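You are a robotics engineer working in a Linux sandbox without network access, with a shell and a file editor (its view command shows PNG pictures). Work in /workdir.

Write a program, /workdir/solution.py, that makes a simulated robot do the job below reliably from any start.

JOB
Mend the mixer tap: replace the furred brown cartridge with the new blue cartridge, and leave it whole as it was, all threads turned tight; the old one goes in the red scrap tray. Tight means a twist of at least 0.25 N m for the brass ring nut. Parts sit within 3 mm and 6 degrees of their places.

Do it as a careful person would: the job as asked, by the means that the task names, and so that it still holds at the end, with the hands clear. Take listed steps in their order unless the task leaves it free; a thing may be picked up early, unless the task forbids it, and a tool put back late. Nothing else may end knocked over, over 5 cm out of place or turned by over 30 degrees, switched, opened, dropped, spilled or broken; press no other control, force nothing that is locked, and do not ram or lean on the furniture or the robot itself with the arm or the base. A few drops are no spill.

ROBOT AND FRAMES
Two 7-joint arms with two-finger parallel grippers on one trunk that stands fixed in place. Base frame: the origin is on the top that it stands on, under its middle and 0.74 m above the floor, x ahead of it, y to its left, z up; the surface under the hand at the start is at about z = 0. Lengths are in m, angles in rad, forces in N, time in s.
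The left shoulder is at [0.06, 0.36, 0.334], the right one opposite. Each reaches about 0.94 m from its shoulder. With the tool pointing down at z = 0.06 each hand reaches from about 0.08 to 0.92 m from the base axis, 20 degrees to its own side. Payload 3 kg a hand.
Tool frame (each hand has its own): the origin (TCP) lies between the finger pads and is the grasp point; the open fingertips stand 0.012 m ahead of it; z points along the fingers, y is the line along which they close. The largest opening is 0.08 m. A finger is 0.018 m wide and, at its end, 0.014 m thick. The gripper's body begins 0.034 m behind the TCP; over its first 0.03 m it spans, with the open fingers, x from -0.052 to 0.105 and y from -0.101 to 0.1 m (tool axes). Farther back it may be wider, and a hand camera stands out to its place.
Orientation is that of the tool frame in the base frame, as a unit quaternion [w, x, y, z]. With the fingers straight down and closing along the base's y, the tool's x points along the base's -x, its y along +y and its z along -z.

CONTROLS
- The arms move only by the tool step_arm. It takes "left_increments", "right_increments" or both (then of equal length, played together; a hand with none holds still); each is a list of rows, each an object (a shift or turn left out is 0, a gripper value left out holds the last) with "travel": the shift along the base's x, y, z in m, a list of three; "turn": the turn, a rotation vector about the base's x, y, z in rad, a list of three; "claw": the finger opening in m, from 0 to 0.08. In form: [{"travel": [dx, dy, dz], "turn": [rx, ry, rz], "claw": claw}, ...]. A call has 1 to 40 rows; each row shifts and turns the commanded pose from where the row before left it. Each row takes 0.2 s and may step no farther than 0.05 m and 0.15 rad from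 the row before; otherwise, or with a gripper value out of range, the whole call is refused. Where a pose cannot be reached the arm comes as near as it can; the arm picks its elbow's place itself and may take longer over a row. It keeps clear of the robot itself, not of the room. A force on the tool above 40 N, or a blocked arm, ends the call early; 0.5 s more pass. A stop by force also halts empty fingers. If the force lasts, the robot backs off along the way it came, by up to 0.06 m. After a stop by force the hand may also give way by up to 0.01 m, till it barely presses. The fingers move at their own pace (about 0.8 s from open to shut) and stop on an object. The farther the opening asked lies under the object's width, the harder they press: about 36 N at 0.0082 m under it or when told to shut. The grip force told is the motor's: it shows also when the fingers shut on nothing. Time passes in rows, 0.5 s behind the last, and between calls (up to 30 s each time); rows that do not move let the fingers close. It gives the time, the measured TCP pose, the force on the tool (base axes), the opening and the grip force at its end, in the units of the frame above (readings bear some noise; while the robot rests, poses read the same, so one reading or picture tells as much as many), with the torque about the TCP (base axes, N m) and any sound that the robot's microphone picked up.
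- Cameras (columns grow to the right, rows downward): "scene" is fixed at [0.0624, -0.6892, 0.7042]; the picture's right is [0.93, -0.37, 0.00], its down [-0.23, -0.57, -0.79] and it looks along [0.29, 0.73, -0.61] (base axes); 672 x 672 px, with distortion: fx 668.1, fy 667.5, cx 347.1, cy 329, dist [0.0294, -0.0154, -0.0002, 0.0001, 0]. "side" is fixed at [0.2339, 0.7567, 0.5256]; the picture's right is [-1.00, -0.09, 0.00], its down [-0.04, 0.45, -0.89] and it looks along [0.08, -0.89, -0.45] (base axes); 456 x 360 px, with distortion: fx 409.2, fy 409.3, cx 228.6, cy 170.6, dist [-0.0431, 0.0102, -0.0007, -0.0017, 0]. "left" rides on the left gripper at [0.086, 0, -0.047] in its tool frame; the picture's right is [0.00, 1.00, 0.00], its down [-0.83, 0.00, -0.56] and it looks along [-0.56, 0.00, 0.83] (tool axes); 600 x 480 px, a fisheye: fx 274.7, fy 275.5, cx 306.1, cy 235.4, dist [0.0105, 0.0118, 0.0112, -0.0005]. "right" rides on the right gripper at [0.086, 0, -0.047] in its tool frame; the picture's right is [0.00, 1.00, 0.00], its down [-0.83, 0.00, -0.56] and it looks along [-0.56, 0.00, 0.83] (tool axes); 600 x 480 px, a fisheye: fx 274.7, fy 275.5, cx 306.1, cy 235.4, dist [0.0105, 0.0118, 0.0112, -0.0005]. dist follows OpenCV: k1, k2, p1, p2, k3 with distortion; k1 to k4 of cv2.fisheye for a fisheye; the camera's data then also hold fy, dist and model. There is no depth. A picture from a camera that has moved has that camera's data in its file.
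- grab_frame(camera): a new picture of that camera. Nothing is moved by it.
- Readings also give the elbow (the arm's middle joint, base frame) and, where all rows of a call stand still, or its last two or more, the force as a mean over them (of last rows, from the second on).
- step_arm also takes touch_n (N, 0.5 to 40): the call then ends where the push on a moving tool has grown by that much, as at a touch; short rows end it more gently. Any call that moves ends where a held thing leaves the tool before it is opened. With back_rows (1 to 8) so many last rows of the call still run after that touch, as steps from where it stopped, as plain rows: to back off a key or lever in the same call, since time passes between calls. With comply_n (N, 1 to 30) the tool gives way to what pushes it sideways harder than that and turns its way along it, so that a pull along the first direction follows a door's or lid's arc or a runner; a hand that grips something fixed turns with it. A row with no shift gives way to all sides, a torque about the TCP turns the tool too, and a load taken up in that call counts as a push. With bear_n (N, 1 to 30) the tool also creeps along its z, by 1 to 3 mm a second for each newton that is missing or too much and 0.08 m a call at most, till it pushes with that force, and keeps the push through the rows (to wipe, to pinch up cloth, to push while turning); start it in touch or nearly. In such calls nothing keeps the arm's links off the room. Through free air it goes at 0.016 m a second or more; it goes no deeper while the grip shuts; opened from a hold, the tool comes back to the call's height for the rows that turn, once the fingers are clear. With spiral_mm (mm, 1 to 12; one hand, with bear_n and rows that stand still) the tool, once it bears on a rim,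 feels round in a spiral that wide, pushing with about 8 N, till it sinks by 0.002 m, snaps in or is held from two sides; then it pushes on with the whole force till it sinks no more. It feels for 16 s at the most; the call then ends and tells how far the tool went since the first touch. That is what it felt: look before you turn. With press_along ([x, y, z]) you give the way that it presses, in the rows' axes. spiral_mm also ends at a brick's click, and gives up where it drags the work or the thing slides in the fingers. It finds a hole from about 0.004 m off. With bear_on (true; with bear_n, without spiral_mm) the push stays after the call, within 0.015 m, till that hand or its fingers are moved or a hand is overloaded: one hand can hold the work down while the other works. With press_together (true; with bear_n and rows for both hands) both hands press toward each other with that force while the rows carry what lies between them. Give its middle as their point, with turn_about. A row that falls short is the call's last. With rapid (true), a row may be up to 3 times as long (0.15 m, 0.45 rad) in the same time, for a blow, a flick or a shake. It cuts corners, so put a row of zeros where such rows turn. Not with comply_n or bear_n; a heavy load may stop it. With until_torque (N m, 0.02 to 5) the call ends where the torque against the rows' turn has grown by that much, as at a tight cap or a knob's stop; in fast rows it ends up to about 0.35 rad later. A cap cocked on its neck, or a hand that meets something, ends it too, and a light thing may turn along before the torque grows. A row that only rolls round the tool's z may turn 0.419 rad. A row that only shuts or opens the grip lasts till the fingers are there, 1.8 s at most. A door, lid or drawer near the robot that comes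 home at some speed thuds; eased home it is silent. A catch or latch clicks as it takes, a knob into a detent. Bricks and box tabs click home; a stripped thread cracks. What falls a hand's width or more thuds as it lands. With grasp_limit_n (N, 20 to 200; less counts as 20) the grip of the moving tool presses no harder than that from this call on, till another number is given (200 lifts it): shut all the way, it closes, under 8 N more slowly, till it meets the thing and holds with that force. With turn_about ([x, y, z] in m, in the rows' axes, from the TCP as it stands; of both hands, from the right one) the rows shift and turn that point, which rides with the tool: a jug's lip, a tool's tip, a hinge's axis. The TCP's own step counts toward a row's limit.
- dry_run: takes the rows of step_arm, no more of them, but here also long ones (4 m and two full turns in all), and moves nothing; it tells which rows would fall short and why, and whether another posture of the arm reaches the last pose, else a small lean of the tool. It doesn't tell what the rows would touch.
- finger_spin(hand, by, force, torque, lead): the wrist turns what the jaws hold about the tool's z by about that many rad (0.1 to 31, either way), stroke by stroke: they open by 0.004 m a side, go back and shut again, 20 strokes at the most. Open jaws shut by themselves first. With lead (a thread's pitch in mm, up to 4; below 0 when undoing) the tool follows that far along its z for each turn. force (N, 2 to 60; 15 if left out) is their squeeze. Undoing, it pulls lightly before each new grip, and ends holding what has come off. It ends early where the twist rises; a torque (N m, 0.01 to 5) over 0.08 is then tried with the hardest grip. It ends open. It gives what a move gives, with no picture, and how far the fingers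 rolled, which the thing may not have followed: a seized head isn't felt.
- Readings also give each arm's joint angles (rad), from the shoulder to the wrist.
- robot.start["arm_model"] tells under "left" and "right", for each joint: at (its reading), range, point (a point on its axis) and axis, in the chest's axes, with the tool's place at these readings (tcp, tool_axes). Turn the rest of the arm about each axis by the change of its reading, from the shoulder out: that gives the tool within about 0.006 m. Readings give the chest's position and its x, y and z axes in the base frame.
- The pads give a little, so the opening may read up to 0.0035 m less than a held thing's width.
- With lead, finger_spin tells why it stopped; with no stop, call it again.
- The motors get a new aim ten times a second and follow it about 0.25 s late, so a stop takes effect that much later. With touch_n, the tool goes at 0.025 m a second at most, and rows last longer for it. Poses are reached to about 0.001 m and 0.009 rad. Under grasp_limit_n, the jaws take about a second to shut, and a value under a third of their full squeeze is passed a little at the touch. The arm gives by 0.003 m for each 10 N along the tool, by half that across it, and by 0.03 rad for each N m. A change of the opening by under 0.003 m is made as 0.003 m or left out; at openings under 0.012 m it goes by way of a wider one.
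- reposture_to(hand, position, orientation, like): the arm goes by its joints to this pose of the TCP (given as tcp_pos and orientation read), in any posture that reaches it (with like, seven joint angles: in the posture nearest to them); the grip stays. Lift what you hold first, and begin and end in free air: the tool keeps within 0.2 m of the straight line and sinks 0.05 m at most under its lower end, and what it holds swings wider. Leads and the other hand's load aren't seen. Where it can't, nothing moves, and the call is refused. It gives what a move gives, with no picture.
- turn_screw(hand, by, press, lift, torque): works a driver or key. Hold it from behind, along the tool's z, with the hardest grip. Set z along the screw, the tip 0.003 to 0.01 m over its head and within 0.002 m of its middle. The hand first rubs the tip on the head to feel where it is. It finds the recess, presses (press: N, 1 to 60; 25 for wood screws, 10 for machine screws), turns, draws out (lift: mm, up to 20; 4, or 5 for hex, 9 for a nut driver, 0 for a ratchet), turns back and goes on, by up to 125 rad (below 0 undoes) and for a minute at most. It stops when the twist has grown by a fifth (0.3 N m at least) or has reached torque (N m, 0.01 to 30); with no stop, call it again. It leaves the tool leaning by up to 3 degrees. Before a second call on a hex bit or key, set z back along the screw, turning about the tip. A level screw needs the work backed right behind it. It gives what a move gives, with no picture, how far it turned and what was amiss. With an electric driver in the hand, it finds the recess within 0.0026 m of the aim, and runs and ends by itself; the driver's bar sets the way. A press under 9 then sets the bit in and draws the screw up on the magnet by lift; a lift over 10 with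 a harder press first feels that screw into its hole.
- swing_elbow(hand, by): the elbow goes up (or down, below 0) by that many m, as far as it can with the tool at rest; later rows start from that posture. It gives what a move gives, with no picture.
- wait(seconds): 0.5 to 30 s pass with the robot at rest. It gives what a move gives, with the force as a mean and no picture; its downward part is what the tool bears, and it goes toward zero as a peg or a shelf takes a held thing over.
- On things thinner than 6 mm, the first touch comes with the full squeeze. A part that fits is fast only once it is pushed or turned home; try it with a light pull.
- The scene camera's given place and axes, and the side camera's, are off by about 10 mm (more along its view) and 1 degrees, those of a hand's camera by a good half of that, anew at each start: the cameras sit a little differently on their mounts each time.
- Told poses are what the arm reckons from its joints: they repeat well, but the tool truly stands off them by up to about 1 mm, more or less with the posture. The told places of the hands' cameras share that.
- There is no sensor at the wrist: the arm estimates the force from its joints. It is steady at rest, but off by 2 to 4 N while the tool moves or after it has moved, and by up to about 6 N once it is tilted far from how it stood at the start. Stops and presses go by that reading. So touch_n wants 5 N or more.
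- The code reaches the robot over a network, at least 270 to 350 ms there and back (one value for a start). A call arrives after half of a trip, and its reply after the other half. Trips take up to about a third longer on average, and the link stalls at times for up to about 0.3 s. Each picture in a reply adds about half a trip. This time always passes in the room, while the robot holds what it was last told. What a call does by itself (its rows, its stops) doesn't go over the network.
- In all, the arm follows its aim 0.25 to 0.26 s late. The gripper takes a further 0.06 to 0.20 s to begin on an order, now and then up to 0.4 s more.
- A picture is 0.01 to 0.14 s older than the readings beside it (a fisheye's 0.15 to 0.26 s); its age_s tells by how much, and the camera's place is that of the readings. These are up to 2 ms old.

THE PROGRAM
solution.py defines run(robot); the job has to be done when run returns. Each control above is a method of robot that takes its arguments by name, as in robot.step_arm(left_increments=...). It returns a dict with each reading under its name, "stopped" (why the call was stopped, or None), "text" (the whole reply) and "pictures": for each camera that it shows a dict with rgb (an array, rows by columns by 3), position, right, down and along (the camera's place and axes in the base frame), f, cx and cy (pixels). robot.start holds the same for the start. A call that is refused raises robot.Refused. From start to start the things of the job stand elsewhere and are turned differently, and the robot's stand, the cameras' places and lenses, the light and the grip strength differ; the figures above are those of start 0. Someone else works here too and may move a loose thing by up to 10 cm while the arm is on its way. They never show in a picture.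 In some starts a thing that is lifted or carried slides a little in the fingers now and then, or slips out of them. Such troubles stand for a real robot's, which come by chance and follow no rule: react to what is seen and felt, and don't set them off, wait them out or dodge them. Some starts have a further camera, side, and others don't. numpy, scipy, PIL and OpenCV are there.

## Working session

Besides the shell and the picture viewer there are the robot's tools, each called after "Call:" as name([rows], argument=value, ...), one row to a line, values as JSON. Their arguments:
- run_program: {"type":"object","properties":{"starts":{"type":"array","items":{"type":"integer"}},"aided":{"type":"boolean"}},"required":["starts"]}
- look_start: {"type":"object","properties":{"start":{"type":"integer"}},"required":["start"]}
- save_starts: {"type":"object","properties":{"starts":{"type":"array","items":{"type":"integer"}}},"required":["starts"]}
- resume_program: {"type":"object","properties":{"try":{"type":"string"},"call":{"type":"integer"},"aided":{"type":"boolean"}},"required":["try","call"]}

Start 0 reads:
clock: 0.0
left_tcp_pos: [0.4878, 0.2278, 0.419]
left_orientation: [0.0, 0.0, 1.0, 0.0]
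left_force: [0.0, 0.0, 0.0]
left_torque: [0.0, 0.0, 0.0]
left_width: 0.08
left_grip_force: 0.0
left_joint angles: [0.133, -0.356, 0.147, 2.218, 0.052, 1.276, 0.255]
left_elbow: [0.0251, 0.3532, 0.6589]
right_tcp_pos: [0.4585, -0.1591, 0.3865]
right_orientation: [0.0, 0.0, 1.0, 0.001]
right_force: [0.0, 0.0, 0.0]
right_torque: [0.0, 0.0, 0.0]
right_width: 0.08
right_grip_force: 0.0
right_joint angles: [0.258, -0.351, 0.187, 2.295, 0.07, 1.194, 0.408]
right_elbow: [0.0249, -0.3533, 0.6589]
chest position: [-0.0, -0.0001, 0.3339]
chest axes: [[1.0, 0.0004, 0.0], [-0.0004, 1.0, 0.0], [0.0, 0.0, 1.0]]
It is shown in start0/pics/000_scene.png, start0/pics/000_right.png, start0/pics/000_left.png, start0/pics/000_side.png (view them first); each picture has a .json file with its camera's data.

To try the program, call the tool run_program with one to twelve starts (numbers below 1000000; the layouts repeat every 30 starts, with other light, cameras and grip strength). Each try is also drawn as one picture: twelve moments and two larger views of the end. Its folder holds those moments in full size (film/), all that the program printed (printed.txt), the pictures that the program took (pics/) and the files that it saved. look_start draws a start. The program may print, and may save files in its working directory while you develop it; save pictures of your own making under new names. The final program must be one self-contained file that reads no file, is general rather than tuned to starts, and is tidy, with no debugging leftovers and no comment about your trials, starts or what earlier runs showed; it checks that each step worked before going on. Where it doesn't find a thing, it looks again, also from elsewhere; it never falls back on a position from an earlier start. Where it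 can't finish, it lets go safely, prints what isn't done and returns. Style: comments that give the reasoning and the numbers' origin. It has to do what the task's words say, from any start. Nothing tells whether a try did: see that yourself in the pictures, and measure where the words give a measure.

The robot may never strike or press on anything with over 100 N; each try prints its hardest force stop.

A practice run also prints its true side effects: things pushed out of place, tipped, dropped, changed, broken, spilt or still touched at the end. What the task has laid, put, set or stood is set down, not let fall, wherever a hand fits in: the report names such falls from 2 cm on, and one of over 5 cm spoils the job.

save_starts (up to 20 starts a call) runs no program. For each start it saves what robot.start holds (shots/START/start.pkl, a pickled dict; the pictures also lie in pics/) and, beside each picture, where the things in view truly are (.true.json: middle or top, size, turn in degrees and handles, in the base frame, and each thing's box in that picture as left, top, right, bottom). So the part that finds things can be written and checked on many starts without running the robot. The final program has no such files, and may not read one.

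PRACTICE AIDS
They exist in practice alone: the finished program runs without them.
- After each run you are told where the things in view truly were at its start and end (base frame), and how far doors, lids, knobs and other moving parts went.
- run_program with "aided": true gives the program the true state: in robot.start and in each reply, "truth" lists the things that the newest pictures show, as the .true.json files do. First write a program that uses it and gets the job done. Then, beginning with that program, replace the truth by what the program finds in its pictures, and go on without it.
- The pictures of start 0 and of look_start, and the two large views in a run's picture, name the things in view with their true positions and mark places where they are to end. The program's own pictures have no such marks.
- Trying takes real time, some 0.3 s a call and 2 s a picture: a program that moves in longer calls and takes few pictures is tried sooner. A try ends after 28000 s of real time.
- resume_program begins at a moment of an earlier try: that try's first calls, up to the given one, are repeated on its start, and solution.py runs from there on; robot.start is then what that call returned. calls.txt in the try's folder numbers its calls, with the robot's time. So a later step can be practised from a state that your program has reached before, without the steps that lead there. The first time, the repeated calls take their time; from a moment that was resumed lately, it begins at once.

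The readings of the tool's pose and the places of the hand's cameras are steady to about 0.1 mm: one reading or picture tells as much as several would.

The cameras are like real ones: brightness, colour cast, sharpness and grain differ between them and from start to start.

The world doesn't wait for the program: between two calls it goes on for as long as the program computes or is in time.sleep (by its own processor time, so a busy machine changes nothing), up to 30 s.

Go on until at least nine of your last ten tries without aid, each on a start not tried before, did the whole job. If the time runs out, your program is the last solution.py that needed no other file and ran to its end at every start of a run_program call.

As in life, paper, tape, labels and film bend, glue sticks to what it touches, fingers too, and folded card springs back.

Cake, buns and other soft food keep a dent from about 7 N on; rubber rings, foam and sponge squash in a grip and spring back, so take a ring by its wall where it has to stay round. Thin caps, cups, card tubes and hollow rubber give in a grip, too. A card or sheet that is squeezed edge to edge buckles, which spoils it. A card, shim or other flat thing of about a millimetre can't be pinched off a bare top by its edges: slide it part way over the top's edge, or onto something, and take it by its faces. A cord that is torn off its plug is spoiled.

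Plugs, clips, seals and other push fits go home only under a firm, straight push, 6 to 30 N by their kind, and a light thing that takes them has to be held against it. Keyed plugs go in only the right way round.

```bash
cd /workdir; ls -laR . | head -50; cat start0/pics/*.json; nproc; free -g; python3 -c "import cv2, numpy, scipy; print(cv2.__version__, numpy.__version__, scipy.__version__)"
```

```text
.:
total 16
drwxr-xr-x  4 agent agent 4096 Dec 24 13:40 .
drwxr-xr-x 22 root  root  4096 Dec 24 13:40 ..
drwxr-xr-x  2 agent agent 4096 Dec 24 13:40 pics
drwxr-xr-x  3 agent agent 4096 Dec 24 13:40 start0

./pics:
total 8
drwxr-xr-x 2 agent agent 4096 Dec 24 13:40 .
drwxr-xr-x 4 agent agent 4096 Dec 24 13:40 ..

./start0:
total 12
drwxr-xr-x 3 agent agent 4096 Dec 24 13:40 .
drwxr-xr-x 4 agent agent 4096 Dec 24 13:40 ..
drwxr-xr-x 2 agent agent 4096 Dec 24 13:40 pics

./start0/pics:
total 1468
drwxr-xr-x 2 agent agent   4096 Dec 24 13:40 .
drwxr-xr-x 3 agent agent   4096 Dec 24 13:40 ..
-rw-r--r-- 1 agent agent    271 Jan  1  1970 000_left.json
-rw-r--r-- 1 agent agent 328243 Jan  1  1970 000_left.png
-rw-r--r-- 1 agent agent    273 Jan  1  1970 000_right.json
-rw-r--r-- 1 agent agent 328397 Jan  1  1970 000_right.png
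-rw-r--r-- 1 agent agent    276 Jan  1  1970 000_scene.json
-rw-r--r-- 1 agent agent 584883 Jan  1  1970 000_scene.png
-rw-r--r-- 1 agent agent    276 Jan  1  1970 000_side.json
-rw-r--r-- 1 agent agent 228815 Jan  1  1970 000_side.png
{"position": [0.4023, 0.2279, 0.4663], "right": [-0.0008, 1.0, 0.0004], "down": [0.8268, 0.0005, 0.5626], "along": [0.5626, 0.0008, -0.8268], "f": 274.7, "cx": 306.1, "cy": 235.4, "fy": 275.5, "dist": [0.0105, 0.0118, 0.0112, -0.0005], "model": "fisheye", "age_s": 0.205}{"position": [0.3735, -0.1577, 0.4338], "right": [-0.0005, 1.0, 0.0013], "down": [0.8274, -0.0003, 0.5618], "along": [0.5618, 0.0014, -0.8274], "f": 274.7, "cx": 306.1, "cy": 235.4, "fy": 275.5, "dist": [0.0105, 0.0118, 0.0112, -0.0005], "model": "fisheye", "age_s": 0.163}{"position": [0.0624, -0.6892, 0.7042], "right": [0.93, -0.3676, 0.0], "down": [-0.2255, -0.5706, -0.7896], "along": [0.2903, 0.7344, -0.6136], "f": 668.1, "cx": 347.1, "cy": 329.0, "fy": 667.5, "dist": [0.0294, -0.0154, -0.0002, 0.0001, 0], "model": "radial", "age_s": 0.081}{"position": [0.2339, 0.7567, 0.5256], "right": [-0.9959, -0.09, 0.0], "down": [-0.0407, 0.4509, -0.8916], "along": [0.0802, -0.888, -0.4528], "f": 409.2, "cx": 228.6, "cy": 170.6, "fy": 409.3, "dist": [-0.0431, 0.0102, -0.0007, -0.0017, 0], "model": "radial", "age_s": 0.121}2
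               total        used        free      shared  buff/cache   available
Mem:               3           0           3           0           0           3
Swap:              0           0           0
4.12.0 2.3.5 1.16.1
```

View /workdir/start0/pics/000_scene.png

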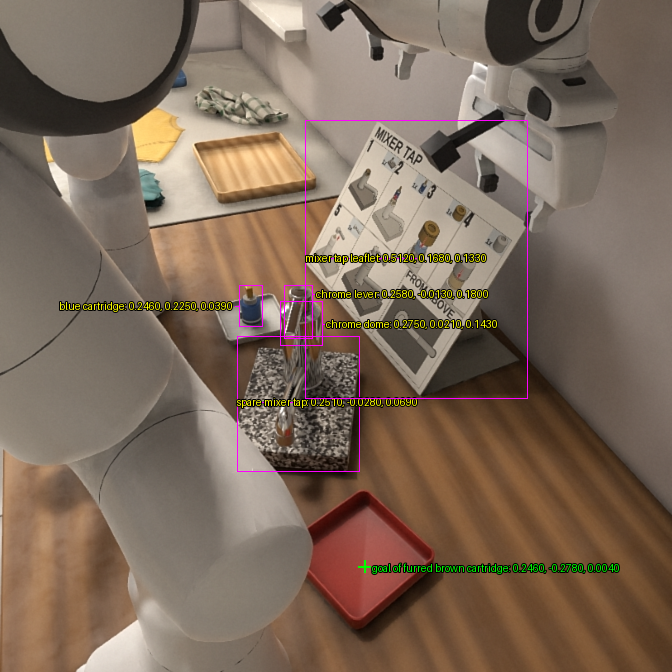

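View /workdir/start0/pics/000_right.png

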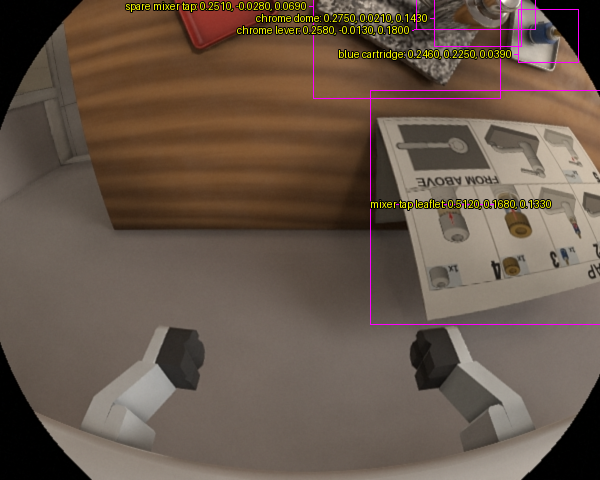

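View /workdir/start0/pics/000_left.png

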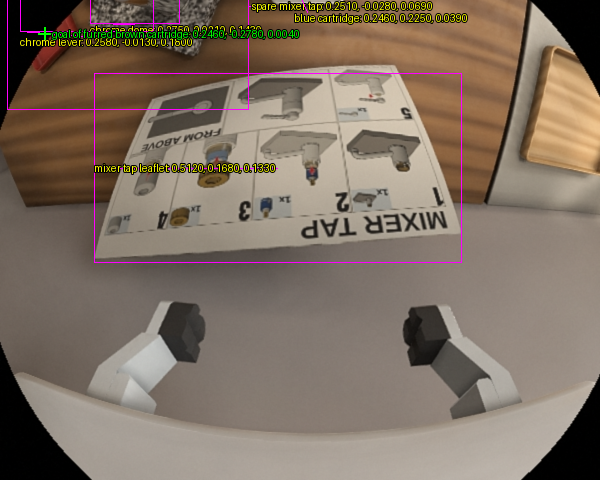

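View /workdir/start0/pics/000_side.png

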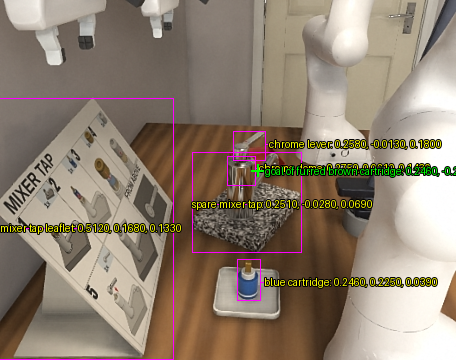

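Call:
save_starts(starts=[0,1,2,3,4,5,6,7,8,9,10,11,12,13,14])

```text
shots/0: start.pkl, pics/000_scene.true.json, pics/000_right.true.json, pics/000_left.true.json, pics/000_side.true.json
shots/1: start.pkl, pics/000_scene.true.json, pics/000_right.true.json, pics/000_left.true.json, pics/000_side.true.json
shots/2: start.pkl, pics/000_scene.true.json, pics/000_right.true.json, pics/000_left.true.json, pics/000_side.true.json
shots/3: start.pkl, pics/000_scene.true.json, pics/000_right.true.json, pics/000_left.true.json, pics/000_side.true.json
shots/4: start.pkl, pics/000_scene.true.json, pics/000_right.true.json, pics/000_left.true.json, pics/000_side.true.json
shots/5: start.pkl, pics/000_scene.true.json, pics/000_right.true.json, pics/000_left.true.json, pics/000_side.true.json
shots/6: start.pkl, pics/000_scene.true.json, pics/000_right.true.json, pics/000_left.true.json, pics/000_side.true.json
shots/7: start.pkl, pics/000_scene.true.json, pics/000_right.true.json, pics/000_left.true.json, pics/000_side.true.json
shots/8: start.pkl, pics/000_scene.true.json, pics/000_right.true.json, pics/000_left.true.json, pics/000_side.true.json
shots/9: start.pkl, pics/000_scene.true.json, pics/000_right.true.json, pics/000_left.true.json, pics/000_side.true.json
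shots/10: start.pkl, pics/000_scene.true.json, pics/000_right.true.json, pics/000_left.true.json, pics/000_side.true.json
shots/11: start.pkl, pics/000_scene.true.json, pics/000_right.true.json, pics/000_left.true.json, pics/000_side.true.json
shots/12: start.pkl, pics/000_scene.true.json, pics/000_right.true.json, pics/000_left.true.json, pics/000_side.true.json
shots/13: start.pkl, pics/000_scene.true.json, pics/000_right.true.json, pics/000_left.true.json, pics/000_side.true.json
shots/14: start.pkl, pics/000_scene.true.json, pics/000_right.true.json, pics/000_left.true.json, pics/000_side.true.json
```

```bash
cd /workdir; ls shots/0 shots/0/pics; cat shots/0/pics/000_scene.true.json; echo; python3 -c "
import pickle
d=pickle.load(open('shots/0/start.pkl','rb'))
for k,v in d.items():
    if k=='pictures':
        for c,p in v.items(): print(c,{a:(b if a!='rgb' else b.shape) for a,b in p.items()})
    else: print(k,repr(v))
"
```

```text
shots/0:
pics
start.pkl

shots/0/pics:
000_left.json
000_left.png
000_left.true.json
000_right.json
000_right.png
000_right.true.json
000_scene.json
000_scene.png
000_scene.true.json
000_side.json
000_side.png
000_side.true.json
{"time_s": 0.0, "things": [{"name": "spare mixer tap", "centre": [0.251, -0.028, 0.069], "size": [0.239, 0.16, 0.138], "yaw": -116.0, "tilt": 0, "foot_top_z": [0.0, 0.138], "box": [237, 336, 359, 471]}, {"name": "blue cartridge", "centre": [0.246, 0.225, 0.039], "size": [0.035, 0.038, 0.07], "yaw": -90.0, "tilt": 0, "foot_top_z": [0.004, 0.074], "box": [239, 285, 262, 326]}, {"name": "chrome dome", "centre": [0.275, 0.021, 0.143], "size": [0.056, 0.056, 0.046], "yaw": -116.0, "tilt": 0, "foot_top_z": [0.12, 0.166], "box": [280, 301, 322, 345]}, {"name": "chrome lever", "centre": [0.258, -0.013, 0.18], "size":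 [0.108, 0.032, 0.024], "yaw": -116.0, "tilt": 0, "foot_top_z": [0.168, 0.193], "box": [284, 285, 312, 338]}, {"name": "tap scrap", "top": [0.246, -0.278, 0.004], "size": [0.124, 0.124], "yaw": -70.0}, {"name": "mixer tap leaflet", "centre": [0.512, 0.168, 0.133], "size": [0.42, 0.193, 0.265], "yaw": -84.0, "tilt": 0, "foot_top_z": [0.0, 0.265], "box": [305, 120, 527, 398]}]}
stopped None
text 'clock: 0.0\nleft_tcp_pos: [0.4878, 0.2278, 0.419]\nleft_orientation: [0.0, 0.0, 1.0, 0.0]\nleft_force: [0.0, 0.0, 0.0]\nleft_torque: [0.0, 0.0, 0.0]\nleft_width: 0.08\nleft_grip_force: 0.0\nleft_joint angles: [0.133, -0.356, 0.147, 2.218, 0.052, 1.276, 0.255]\nleft_elbow: [0.0251, 0.3532, 0.6589]\nright_tcp_pos: [0.4585, -0.1591, 0.3865]\nright_orientation: [0.0, 0.0, 1.0, 0.001]\nright_force: [0.0, 0.0, 0.0]\nright_torque: [0.0, 0.0, 0.0]\nright_width: 0.08\nright_grip_force: 0.0\nright_joint angles: [0.258, -0.351, 0.187, 2.295, 0.07, 1.194, 0.408]\nright_elbow: [0.0249, -0.3533, 0.6589]\nchest position: [-0.0, -0.0001, 0.3339]\nchest axes: [[1.0, 0.0004, 0.0], [-0.0004, 1.0, 0.0], [0.0, 0.0, 1.0]]'
clock 0.0
left_tcp_pos [0.4878, 0.2278, 0.419]
left_orientation [0.0, 0.0, 1.0, 0.0]
left_force [0.0, 0.0, 0.0]
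left_torque [0.0, 0.0, 0.0]
left_width 0.08
left_grip_force 0.0
left_joint angles [0.133, -0.356, 0.147, 2.218, 0.052, 1.276, 0.255]
left_elbow [0.0251, 0.3532, 0.6589]
right_tcp_pos [0.4585, -0.1591, 0.3865]
right_orientation [0.0, 0.0, 1.0, 0.001]
right_force [0.0, 0.0, 0.0]
right_torque [0.0, 0.0, 0.0]
right_width 0.08
right_grip_force 0.0
right_joint angles [0.258, -0.351, 0.187, 2.295, 0.07, 1.194, 0.408]
right_elbow [0.0249, -0.3533, 0.6589]
chest position [-0.0, -0.0001, 0.3339]
chest axes [[1.0, 0.0004, 0.0], [-0.0004, 1.0, 0.0], [0.0, 0.0, 1.0]]
scene {'position': array([ 0.0624, -0.6892,  0.7042]), 'right': array([ 0.93  , -0.3676,  0.    ]), 'down': array([-0.2255, -0.5706, -0.7896]), 'along': array([ 0.2903,  0.7344, -0.6136]), 'f': 668.1, 'cx': 347.1, 'cy': 329.0, 'fy': 667.5, 'dist': array([ 0.0294, -0.0154, -0.0002,  0.0001,  0.    ]), 'model': 'radial', 'age_s': 0.081, 'rgb': (672, 672, 3)}
right {'position': array([ 0.3735, -0.1577,  0.4338]), 'right': array([-5.0e-04,  1.0e+00,  1.3e-03]), 'down': array([ 8.274e-01, -3.000e-04,  5.618e-01]), 'along': array([ 0.5618,  0.0014, -0.8274]), 'f': 274.7, 'cx': 306.1, 'cy': 235.4, 'fy': 275.5, 'dist': array([ 0.0105,  0.0118,  0.0112, -0.0005]), 'model': 'fisheye', 'age_s': 0.163, 'rgb': (480, 600, 3)}
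left {'position': array([0.4023, 0.2279, 0.4663]), 'right': array([-8.e-04,  1.e+00,  4.e-04]), 'down': array([8.268e-01, 5.000e-04, 5.626e-01]), 'along': array([ 5.626e-01,  8.000e-04, -8.268e-01]), 'f': 274.7, 'cx': 306.1, 'cy': 235.4, 'fy': 275.5, 'dist': array([ 0.0105,  0.0118,  0.0112, -0.0005]), 'model': 'fisheye', 'age_s': 0.205, 'rgb': (480, 600, 3)}
side {'position': array([0.2339, 0.7567, 0.5256]), 'right': array([-0.9959, -0.09  ,  0.    ]), 'down': array([-0.0407,  0.4509, -0.8916]), 'along': array([ 0.0802, -0.888 , -0.4528]), 'f': 409.2, 'cx': 228.6, 'cy': 170.6, 'fy': 409.3, 'dist': array([-0.0431,  0.0102, -0.0007, -0.0017,  0.    ]), 'model': 'radial', 'age_s': 0.121, 'rgb': (360, 456, 3)}
arm_model {'left': {'at': [0.13299, -0.35587, 0.14608, 2.21779, 0.05306, 1.27636, 0.25499], 'range': [[-2.86234, 2.86234], [-1.72788, 1.72788], [-2.86234, 2.86234], [0.10472, 3.03687], [-2.86234, 2.86234], [-0.57596, 3.12414], [-3.64774, 2.07694]], 'point': [[0.06, 0.36, 0.0], [0.06, 0.36, 0.0], [-0.0491, 0.3746, 0.2962], [0.0251, 0.3525, 0.3247], [0.4028, 0.2497, 0.2921], [0.4028, 0.2497, 0.2921], [0.488, 0.2275, 0.1851]], 'axis': [[0.0, 0.0, -1.0], [0.1326, 0.9912, 0.0], [0.3453, -0.0462, -0.9374], [0.2665, 0.9625, 0.0507], [-0.9261, 0.2411, 0.2901], [0.2519, 0.9678, -0.0001], [-0.0001, 0.0001, 1.0]], 'slides': [False, False, False, False, False, False, False], 'tcp': [0.488, 0.2275, 0.0851], 'tool_axes': [[-1.0, -0.0004, -0.0001], [-0.0003, 1.0, -0.0001], [0.0001, -0.0001, -1.0]]}, 'right': {'at': [0.25848, -0.35064, 0.1864, 2.29441, 0.06999, 1.19328, 0.40823], 'range': [[-2.86234, 2.86234], [-1.72788, 1.72788], [-2.86234, 2.86234], [0.10472, 3.03687], [-2.86234, 2.86234], [-0.57596, 3.12414], [-3.64774, 2.07694]], 'point': [[0.06, -0.36, 0.0], [0.06, -0.36, 0.0],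 [-0.0449, -0.3877, 0.2968], [0.0248, -0.3535, 0.3247], [0.3779, -0.1945, 0.2595], [0.3779, -0.1945, 0.2595], [0.4586, -0.1594, 0.1525]], 'axis': [[0.0, 0.0, 1.0], [-0.2556, 0.9668, 0.0], [-0.3321, -0.0878, 0.9392], [-0.4195, 0.9055, -0.0637], [0.853, 0.3692, -0.3688], [-0.3967, 0.9179, 0.0013], [-0.0008, 0.0011, -1.0]], 'slides': [False, False, False, False, False, False, False], 'tcp': [0.4586, -0.1593, 0.0525], 'tool_axes': [[-1.0, 0.0002, 0.0008], [0.0002, 1.0, 0.0011], [-0.0008, 0.0011, -1.0]]}}
```

Call:
save_starts(starts=[15,16,17,18,19])

```text
shots/15: start.pkl, pics/000_scene.true.json, pics/000_right.true.json, pics/000_left.true.json, pics/000_side.true.json
shots/16: start.pkl, pics/000_scene.true.json, pics/000_right.true.json, pics/000_left.true.json, pics/000_side.true.json
shots/17: start.pkl, pics/000_scene.true.json, pics/000_right.true.json, pics/000_left.true.json, pics/000_side.true.json
shots/18: start.pkl, pics/000_scene.true.json, pics/000_right.true.json, pics/000_left.true.json, pics/000_side.true.json
shots/19: start.pkl, pics/000_scene.true.json, pics/000_right.true.json, pics/000_left.true.json, pics/000_side.true.json
```

```bash
cd /workdir; python3 -c "
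import json,glob,os
for s in range(20):
    th={}
    for f in glob.glob(f'shots/{s}/pics/*.true.json'):
        for t in json.load(open(f))['things']: th[t['name']]=t
    print(s, sorted(os.path.basename(f)[4:-4] for f in glob.glob(f'shots/{s}/pics/*.png')))
    for n,t in sorted(th.items()): print('   ',n,t.get('centre',t.get('top')),t['size'],t['yaw'],t.get('foot_top_z'), {k:v for k,v in t.items() if k not in ('name','centre','top','size','yaw','foot_top_z','box','tilt')} or '')
"
python3 -c "
from PIL import Image
import numpy as np
for k in range(2):
    im=Image.new('RGB',(4*500,3*500))
    for i in range(10):
        im.paste(Image.open(f'/workdir/shots/{k*10+i}/pics/000_scene.png').resize((500,500)),((i%4)*500,(i//4)*500))
    im.save(f'/tmp/m{k}.png')
"
```

```text
0 ['left', 'right', 'scene', 'side']
    blue cartridge [0.246, 0.225, 0.039] [0.035, 0.038, 0.07] -90.0 [0.004, 0.074] 
    chrome dome [0.275, 0.021, 0.143] [0.056, 0.056, 0.046] -116.0 [0.12, 0.166] 
    chrome lever [0.258, -0.013, 0.18] [0.108, 0.032, 0.024] -116.0 [0.168, 0.193] 
    mixer tap leaflet [0.512, 0.168, 0.133] [0.42, 0.193, 0.265] -84.0 [0.0, 0.265] 
    spare mixer tap [0.251, -0.028, 0.069] [0.239, 0.16, 0.138] -116.0 [0.0, 0.138] 
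    tap scrap [0.246, -0.278, 0.004] [0.124, 0.124] -70.0 None 
1 ['left', 'right', 'scene', 'side']
    blue cartridge [0.346, 0.225, 0.039] [0.035, 0.038, 0.07] -90.0 [0.004, 0.074] 
    chrome dome [0.37, 0.01, 0.143] [0.056, 0.056, 0.046] -81.0 [0.12, 0.166] 
    chrome lever [0.376, -0.027, 0.18] [0.108, 0.032, 0.024] -81.0 [0.168, 0.193] 
    mixer tap leaflet [0.622, 0.225, 0.133] [0.42, 0.193, 0.265] -88.0 [0.0, 0.265] 
    red scrap tray [0.389, -0.286, 0.013] [0.13, 0.13, 0.025] -84.0 [0.0, 0.025] 
    spare mixer tap [0.379, -0.044, 0.069] [0.239, 0.16, 0.138] -81.0 [0.0, 0.138] 
    tap scrap [0.389, -0.286, 0.004] [0.124, 0.124] -84.0 None 
2 ['left', 'right', 'scene', 'side']
    blue cartridge [0.346, 0.325, 0.039] [0.035, 0.038, 0.07] -90.0 [0.004, 0.074] 
    chrome dome [0.33, 0.129, 0.143] [0.056, 0.056, 0.046] -123.0 [0.12, 0.166] 
    chrome lever [0.309, 0.097, 0.18] [0.108, 0.032, 0.024] -123.0 [0.168, 0.193] 
    mixer tap leaflet [0.578, 0.217, 0.133] [0.42, 0.193, 0.265] -86.0 [0.0, 0.265] 
    spare mixer tap [0.3, 0.083, 0.069] [0.239, 0.16, 0.138] -123.0 [0.0, 0.138] 
    tap scrap [0.373, -0.157, 0.004] [0.124, 0.124] -74.0 None 
    white spares tray [0.348, 0.325, 0.007] [0.11, 0.11, 0.013] -90.0 [0.0, 0.013] 
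3 ['left', 'right', 'scene', 'side']
    blue cartridge [0.346, 0.225, 0.039] [0.035, 0.038, 0.07] -90.0 [0.004, 0.074] 
    chrome dome [0.331, 0.013, 0.143] [0.056, 0.056, 0.046] -102.0 [0.12, 0.166] 
    chrome lever [0.323, -0.024, 0.18] [0.108, 0.032, 0.024] -102.0 [0.168, 0.193] 
    mixer tap leaflet [0.589, 0.159, 0.133] [0.42, 0.193, 0.265] -100.0 [0.0, 0.265] 
    red scrap tray [0.358, -0.288, 0.013] [0.13, 0.13, 0.025] -125.0 [0.0, 0.025] 
    spare mixer tap [0.32, -0.04, 0.069] [0.239, 0.16, 0.138] -102.0 [0.0, 0.138] 
    tap scrap [0.358, -0.288, 0.004] [0.124, 0.124] -125.0 None 
    white spares tray [0.348, 0.225, 0.007] [0.11, 0.11, 0.013] -90.0 [0.0, 0.013] 
4 ['left', 'right', 'scene', 'side']
    blue cartridge [0.346, 0.225, 0.039] [0.035, 0.038, 0.07] -90.0 [0.004, 0.074] 
    chrome dome [0.37, 0.066, 0.143] [0.056, 0.056, 0.046] -79.0 [0.12, 0.166] 
    chrome lever [0.377, 0.028, 0.18] [0.108, 0.032, 0.024] -79.0 [0.168, 0.193] 
    mixer tap leaflet [0.613, 0.21, 0.133] [0.42, 0.193, 0.265] -85.0 [0.0, 0.265] 
    red scrap tray [0.362, -0.266, 0.013] [0.13, 0.13, 0.025] -96.0 [0.0, 0.025] 
    spare mixer tap [0.38, 0.012, 0.069] [0.239, 0.16, 0.138] -79.0 [0.0, 0.138] 
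    tap scrap [0.362, -0.266, 0.004] [0.124, 0.124] -96.0 None 
    white spares tray [0.348, 0.225, 0.007] [0.11, 0.11, 0.013] -90.0 [0.0, 0.013] 
5 ['left', 'right', 'scene', 'side']
    blue cartridge [0.246, 0.275, 0.039] [0.035, 0.038, 0.07] -90.0 [0.004, 0.074] 
    chrome dome [0.295, 0.098, 0.143] [0.056, 0.056, 0.046] -107.0 [0.12, 0.166] 
    chrome lever [0.284, 0.062, 0.18] [0.108, 0.032, 0.024] -107.0 [0.168, 0.193] 
    mixer tap leaflet [0.517, 0.247, 0.133] [0.42, 0.193, 0.265] -93.0 [0.0, 0.265] 
    red scrap tray [0.317, -0.225, 0.013] [0.13, 0.13, 0.025] -116.0 [0.0, 0.025] 
    spare mixer tap [0.279, 0.046, 0.069] [0.239, 0.16, 0.138] -107.0 [0.0, 0.138] 
    tap scrap [0.317, -0.225, 0.004] [0.124, 0.124] -116.0 None 
6 ['left', 'right', 'scene', 'side']
    blue cartridge [0.246, 0.125, 0.039] [0.035, 0.038, 0.07] -90.0 [0.004, 0.074] 
    chrome dome [0.284, -0.034, 0.143] [0.056, 0.056, 0.046] -104.0 [0.12, 0.166] 
    chrome lever [0.275, -0.071, 0.18] [0.108, 0.032, 0.024] -104.0 [0.168, 0.193] 
    mixer tap leaflet [0.517, 0.1, 0.133] [0.42, 0.193, 0.265] -87.0 [0.0, 0.265] 
    red scrap tray [0.317, -0.309, 0.013] [0.13, 0.13, 0.025] -93.0 [0.0, 0.025] 
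    spare mixer tap [0.271, -0.087, 0.069] [0.239, 0.16, 0.138] -104.0 [0.0, 0.138] 
    tap scrap [0.317, -0.309, 0.004] [0.124, 0.124] -93.0 None 
7 ['left', 'right', 'scene', 'side']
    blue cartridge [0.346, 0.225, 0.039] [0.035, 0.038, 0.07] -90.0 [0.004, 0.074] 
    chrome dome [0.293, 0.033, 0.143] [0.056, 0.056, 0.046] -80.0 [0.12, 0.166] 
    chrome lever [0.3, -0.005, 0.18] [0.108, 0.032, 0.024] -80.0 [0.168, 0.193] 
    mixer tap leaflet [0.609, 0.216, 0.133] [0.42, 0.193, 0.265] -86.0 [0.0, 0.265] 
    spare mixer tap [0.302, -0.021, 0.069] [0.239, 0.16, 0.138] -80.0 [0.0, 0.138] 
    tap scrap [0.331, -0.267, 0.004] [0.124, 0.124] -90.0 None 
    white spares tray [0.348, 0.225, 0.007] [0.11, 0.11, 0.013] -90.0 [0.0, 0.013] 
8 ['left', 'right', 'scene', 'side']
    blue cartridge [0.346, 0.125, 0.039] [0.035, 0.038, 0.07] -90.0 [0.004, 0.074] 
    chrome dome [0.315, -0.052, 0.143] [0.056, 0.056, 0.046] -120.0 [0.12, 0.166] 
    chrome lever [0.296, -0.085, 0.18] [0.108, 0.032, 0.024] -120.0 [0.168, 0.193] 
    mixer tap leaflet [0.581, 0.127, 0.133] [0.42, 0.193, 0.265] -97.0 [0.0, 0.265] 
    spare mixer tap [0.288, -0.1, 0.069] [0.239, 0.16, 0.138] -120.0 [0.0, 0.138] 
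    tap scrap [0.363, -0.351, 0.004] [0.124, 0.124] -106.0 None 
    white spares tray [0.348, 0.125, 0.007] [0.11, 0.11, 0.013] -90.0 [0.0, 0.013] 
9 ['left', 'right', 'scene', 'side']
    blue cartridge [0.346, 0.225, 0.039] [0.035, 0.038, 0.07] -90.0 [0.004, 0.074] 
    chrome dome [0.323, 0.027, 0.143] [0.056, 0.056, 0.046] -93.0 [0.12, 0.166] 
    chrome lever [0.321, -0.01, 0.18] [0.108, 0.032, 0.024] -93.0 [0.168, 0.193] 
    mixer tap leaflet [0.594, 0.229, 0.133] [0.42, 0.193, 0.265] -93.0 [0.0, 0.265] 
    spare mixer tap [0.32, -0.027, 0.069] [0.239, 0.16, 0.138] -93.0 [0.0, 0.138] 
    tap scrap [0.332, -0.267, 0.004] [0.124, 0.124] -70.0 None 
10 ['left', 'right', 'scene', 'side']
    blue cartridge [0.296, 0.175, 0.039] [0.035, 0.038, 0.07] -90.0 [0.004, 0.074] 
    chrome dome [0.288, -0.005, 0.143] [0.056, 0.056, 0.046] -135.0 [0.12, 0.166] 
    chrome lever [0.261, -0.032, 0.18] [0.108, 0.032, 0.024] -135.0 [0.168, 0.193] 
    mixer tap leaflet [0.55, 0.148, 0.133] [0.42, 0.193, 0.265] -82.0 [0.0, 0.265] 
    red scrap tray [0.334, -0.28, 0.013] [0.13, 0.13, 0.025] -77.0 [0.0, 0.025] 
    spare mixer tap [0.249, -0.044, 0.069] [0.239, 0.16, 0.138] -135.0 [0.0, 0.138] 
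    tap scrap [0.334, -0.28, 0.004] [0.124, 0.124] -77.0 None 
    white spares tray [0.298, 0.175, 0.007] [0.11, 0.11, 0.013] -90.0 [0.0, 0.013] 
11 ['left', 'right', 'scene', 'side']
    blue cartridge [0.346, 0.225, 0.039] [0.035, 0.038, 0.07] -90.0 [0.004, 0.074] 
    chrome dome [0.427, 0.025, 0.143] [0.056, 0.056, 0.046] -91.0 [0.12, 0.166] 
    chrome lever [0.427, -0.013, 0.18] [0.108, 0.032, 0.024] -91.0 [0.168, 0.193] 
    mixer tap leaflet [0.633, 0.195, 0.133] [0.42, 0.193, 0.265] -89.0 [0.0, 0.265] 
    red scrap tray [0.368, -0.266, 0.013] [0.13, 0.13, 0.025] -97.0 [0.0, 0.025] 
    spare mixer tap [0.427, -0.03, 0.069] [0.239, 0.16, 0.138] -91.0 [0.0, 0.138] 
    tap scrap [0.368, -0.266, 0.004] [0.124, 0.124] -97.0 None 
12 ['left', 'right', 'scene', 'side']
    blue cartridge [0.296, 0.175, 0.039] [0.035, 0.038, 0.07] -90.0 [0.004, 0.074] 
    chrome dome [0.314, -0.011, 0.143] [0.056, 0.056, 0.046] -90.0 [0.12, 0.166] 
    chrome lever [0.314, -0.049, 0.18] [0.108, 0.032, 0.024] -90.0 [0.168, 0.193] 
    mixer tap leaflet [0.532, 0.135, 0.133] [0.42, 0.193, 0.265] -91.0 [0.0, 0.265] 
    spare mixer tap [0.314, -0.066, 0.069] [0.239, 0.16, 0.138] -90.0 [0.0, 0.138] 
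    tap scrap [0.291, -0.282, 0.004] [0.124, 0.124] -98.0 None 
13 ['left', 'right', 'scene', 'side']
    blue cartridge [0.346, 0.275, 0.039] [0.035, 0.038, 0.07] -90.0 [0.004, 0.074] 
    chrome dome [0.373, 0.042, 0.143] [0.056, 0.056, 0.046] -137.0 [0.12, 0.166] 
    chrome lever [0.345, 0.017, 0.18] [0.108, 0.032, 0.024] -137.0 [0.168, 0.193] 
    mixer tap leaflet [0.608, 0.241, 0.133] [0.42, 0.193, 0.265] -88.0 [0.0, 0.265] 
    spare mixer tap [0.333, 0.005, 0.069] [0.239, 0.16, 0.138] -137.0 [0.0, 0.138] 
    tap scrap [0.343, -0.238, 0.004] [0.124, 0.124] -86.0 None 
    white spares tray [0.348, 0.275, 0.007] [0.11, 0.11, 0.013] -90.0 [0.0, 0.013] 
14 ['left', 'right', 'scene', 'side']
    blue cartridge [0.296, 0.275, 0.039] [0.035, 0.038, 0.07] -90.0 [0.004, 0.074] 
    chrome dome [0.242, 0.12, 0.143] [0.056, 0.056, 0.046] -100.0 [0.12, 0.166] 
    chrome lever [0.235, 0.083, 0.18] [0.108, 0.032, 0.024] -100.0 [0.168, 0.193] 
    mixer tap leaflet [0.556, 0.226, 0.133] [0.42, 0.193, 0.265] -97.0 [0.0, 0.265] 
    spare mixer tap [0.232, 0.066, 0.069] [0.239, 0.16, 0.138] -100.0 [0.0, 0.138] 
    tap scrap [0.302, -0.202, 0.004] [0.124, 0.124] -83.0 None 
15 ['left', 'right', 'scene', 'side']
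    blue cartridge [0.296, 0.125, 0.039] [0.035, 0.038, 0.07] -90.0 [0.004, 0.074] 
    chrome dome [0.349, -0.064, 0.143] [0.056, 0.056, 0.046] -123.0 [0.12, 0.166] 
    chrome lever [0.328, -0.096, 0.18] [0.108, 0.032, 0.024] -123.0 [0.168, 0.193] 
    mixer tap leaflet [0.58, 0.057, 0.133] [0.42, 0.193, 0.265] -89.0 [0.0, 0.265] 
    red scrap tray [0.31, -0.406, 0.013] [0.13, 0.13, 0.025] -92.0 [0.0, 0.025] 
    spare mixer tap [0.319, -0.11, 0.069] [0.239, 0.16, 0.138] -123.0 [0.0, 0.138] 
    tap scrap [0.31, -0.406, 0.004] [0.124, 0.124] -92.0 None 
    white spares tray [0.298, 0.125, 0.007] [0.11, 0.11, 0.013] -90.0 [0.0, 0.013] 
16 ['left', 'right', 'scene', 'side']
    blue cartridge [0.346, 0.325, 0.039] [0.035, 0.038, 0.07] -90.0 [0.004, 0.074] 
    chrome dome [0.239, 0.146, 0.143] [0.056, 0.056, 0.046] -79.0 [0.12, 0.166] 
    chrome lever [0.247, 0.109, 0.18] [0.108, 0.032, 0.024] -79.0 [0.168, 0.193] 
    mixer tap leaflet [0.608, 0.273, 0.133] [0.42, 0.193, 0.265] -85.0 [0.0, 0.265] 
    red scrap tray [0.363, -0.2, 0.013] [0.13, 0.13, 0.025] -112.0 [0.0, 0.025] 
    spare mixer tap [0.25, 0.093, 0.069] [0.239, 0.16, 0.138] -79.0 [0.0, 0.138] 
    tap scrap [0.363, -0.2, 0.004] [0.124, 0.124] -112.0 None 
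    white spares tray [0.348, 0.325, 0.007] [0.11, 0.11, 0.013] -90.0 [0.0, 0.013] 
17 ['left', 'right', 'scene', 'side']
    blue cartridge [0.296, 0.125, 0.039] [0.035, 0.038, 0.07] -90.0 [0.004, 0.074] 
    chrome dome [0.22, -0.11, 0.143] [0.056, 0.056, 0.046] -16.0 [0.12, 0.166] 
    chrome lever [0.256, -0.12, 0.18] [0.108, 0.032, 0.024] -16.0 [0.168, 0.193] 
    mixer tap leaflet [0.551, 0.093, 0.133] [0.42, 0.193, 0.265] -84.0 [0.0, 0.265] 
    red scrap tray [0.349, -0.411, 0.013] [0.13, 0.13, 0.025] -117.0 [0.0, 0.025] 
    spare mixer tap [0.272, -0.124, 0.069] [0.239, 0.16, 0.138] -16.0 [0.0, 0.138] 
    tap scrap [0.349, -0.411, 0.004] [0.124, 0.124] -117.0 None 
18 ['left', 'right', 'scene', 'side']
    blue cartridge [0.246, 0.225, 0.039] [0.035, 0.038, 0.07] -90.0 [0.004, 0.074] 
    chrome dome [0.235, 0.028, 0.143] [0.056, 0.056, 0.046] -63.0 [0.12, 0.166] 
    chrome lever [0.252, -0.005, 0.18] [0.108, 0.032, 0.024] -63.0 [0.168, 0.193] 
    mixer tap leaflet [0.53, 0.218, 0.133] [0.42, 0.193, 0.265] -89.0 [0.0, 0.265] 
    spare mixer tap [0.26, -0.02, 0.069] [0.239, 0.16, 0.138] -63.0 [0.0, 0.138] 
    tap scrap [0.264, -0.307, 0.004] [0.124, 0.124] -76.0 None 
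19 ['left', 'right', 'scene', 'side']
    blue cartridge [0.296, 0.275, 0.039] [0.035, 0.038, 0.07] -90.0 [0.004, 0.074] 
    chrome dome [0.284, 0.101, 0.143] [0.056, 0.056, 0.046] -118.0 [0.12, 0.166] 
    chrome lever [0.266, 0.067, 0.18] [0.108, 0.032, 0.024] -118.0 [0.168, 0.193] 
    mixer tap leaflet [0.539, 0.188, 0.133] [0.42, 0.193, 0.265] -95.0 [0.0, 0.265] 
    spare mixer tap [0.259, 0.052, 0.069] [0.239, 0.16, 0.138] -118.0 [0.0, 0.138] 
    tap scrap [0.308, -0.231, 0.004] [0.124, 0.124] -74.0 None 
    white spares tray [0.298, 0.275, 0.007] [0.11, 0.11, 0.013] -90.0 [0.0, 0.013] 
```

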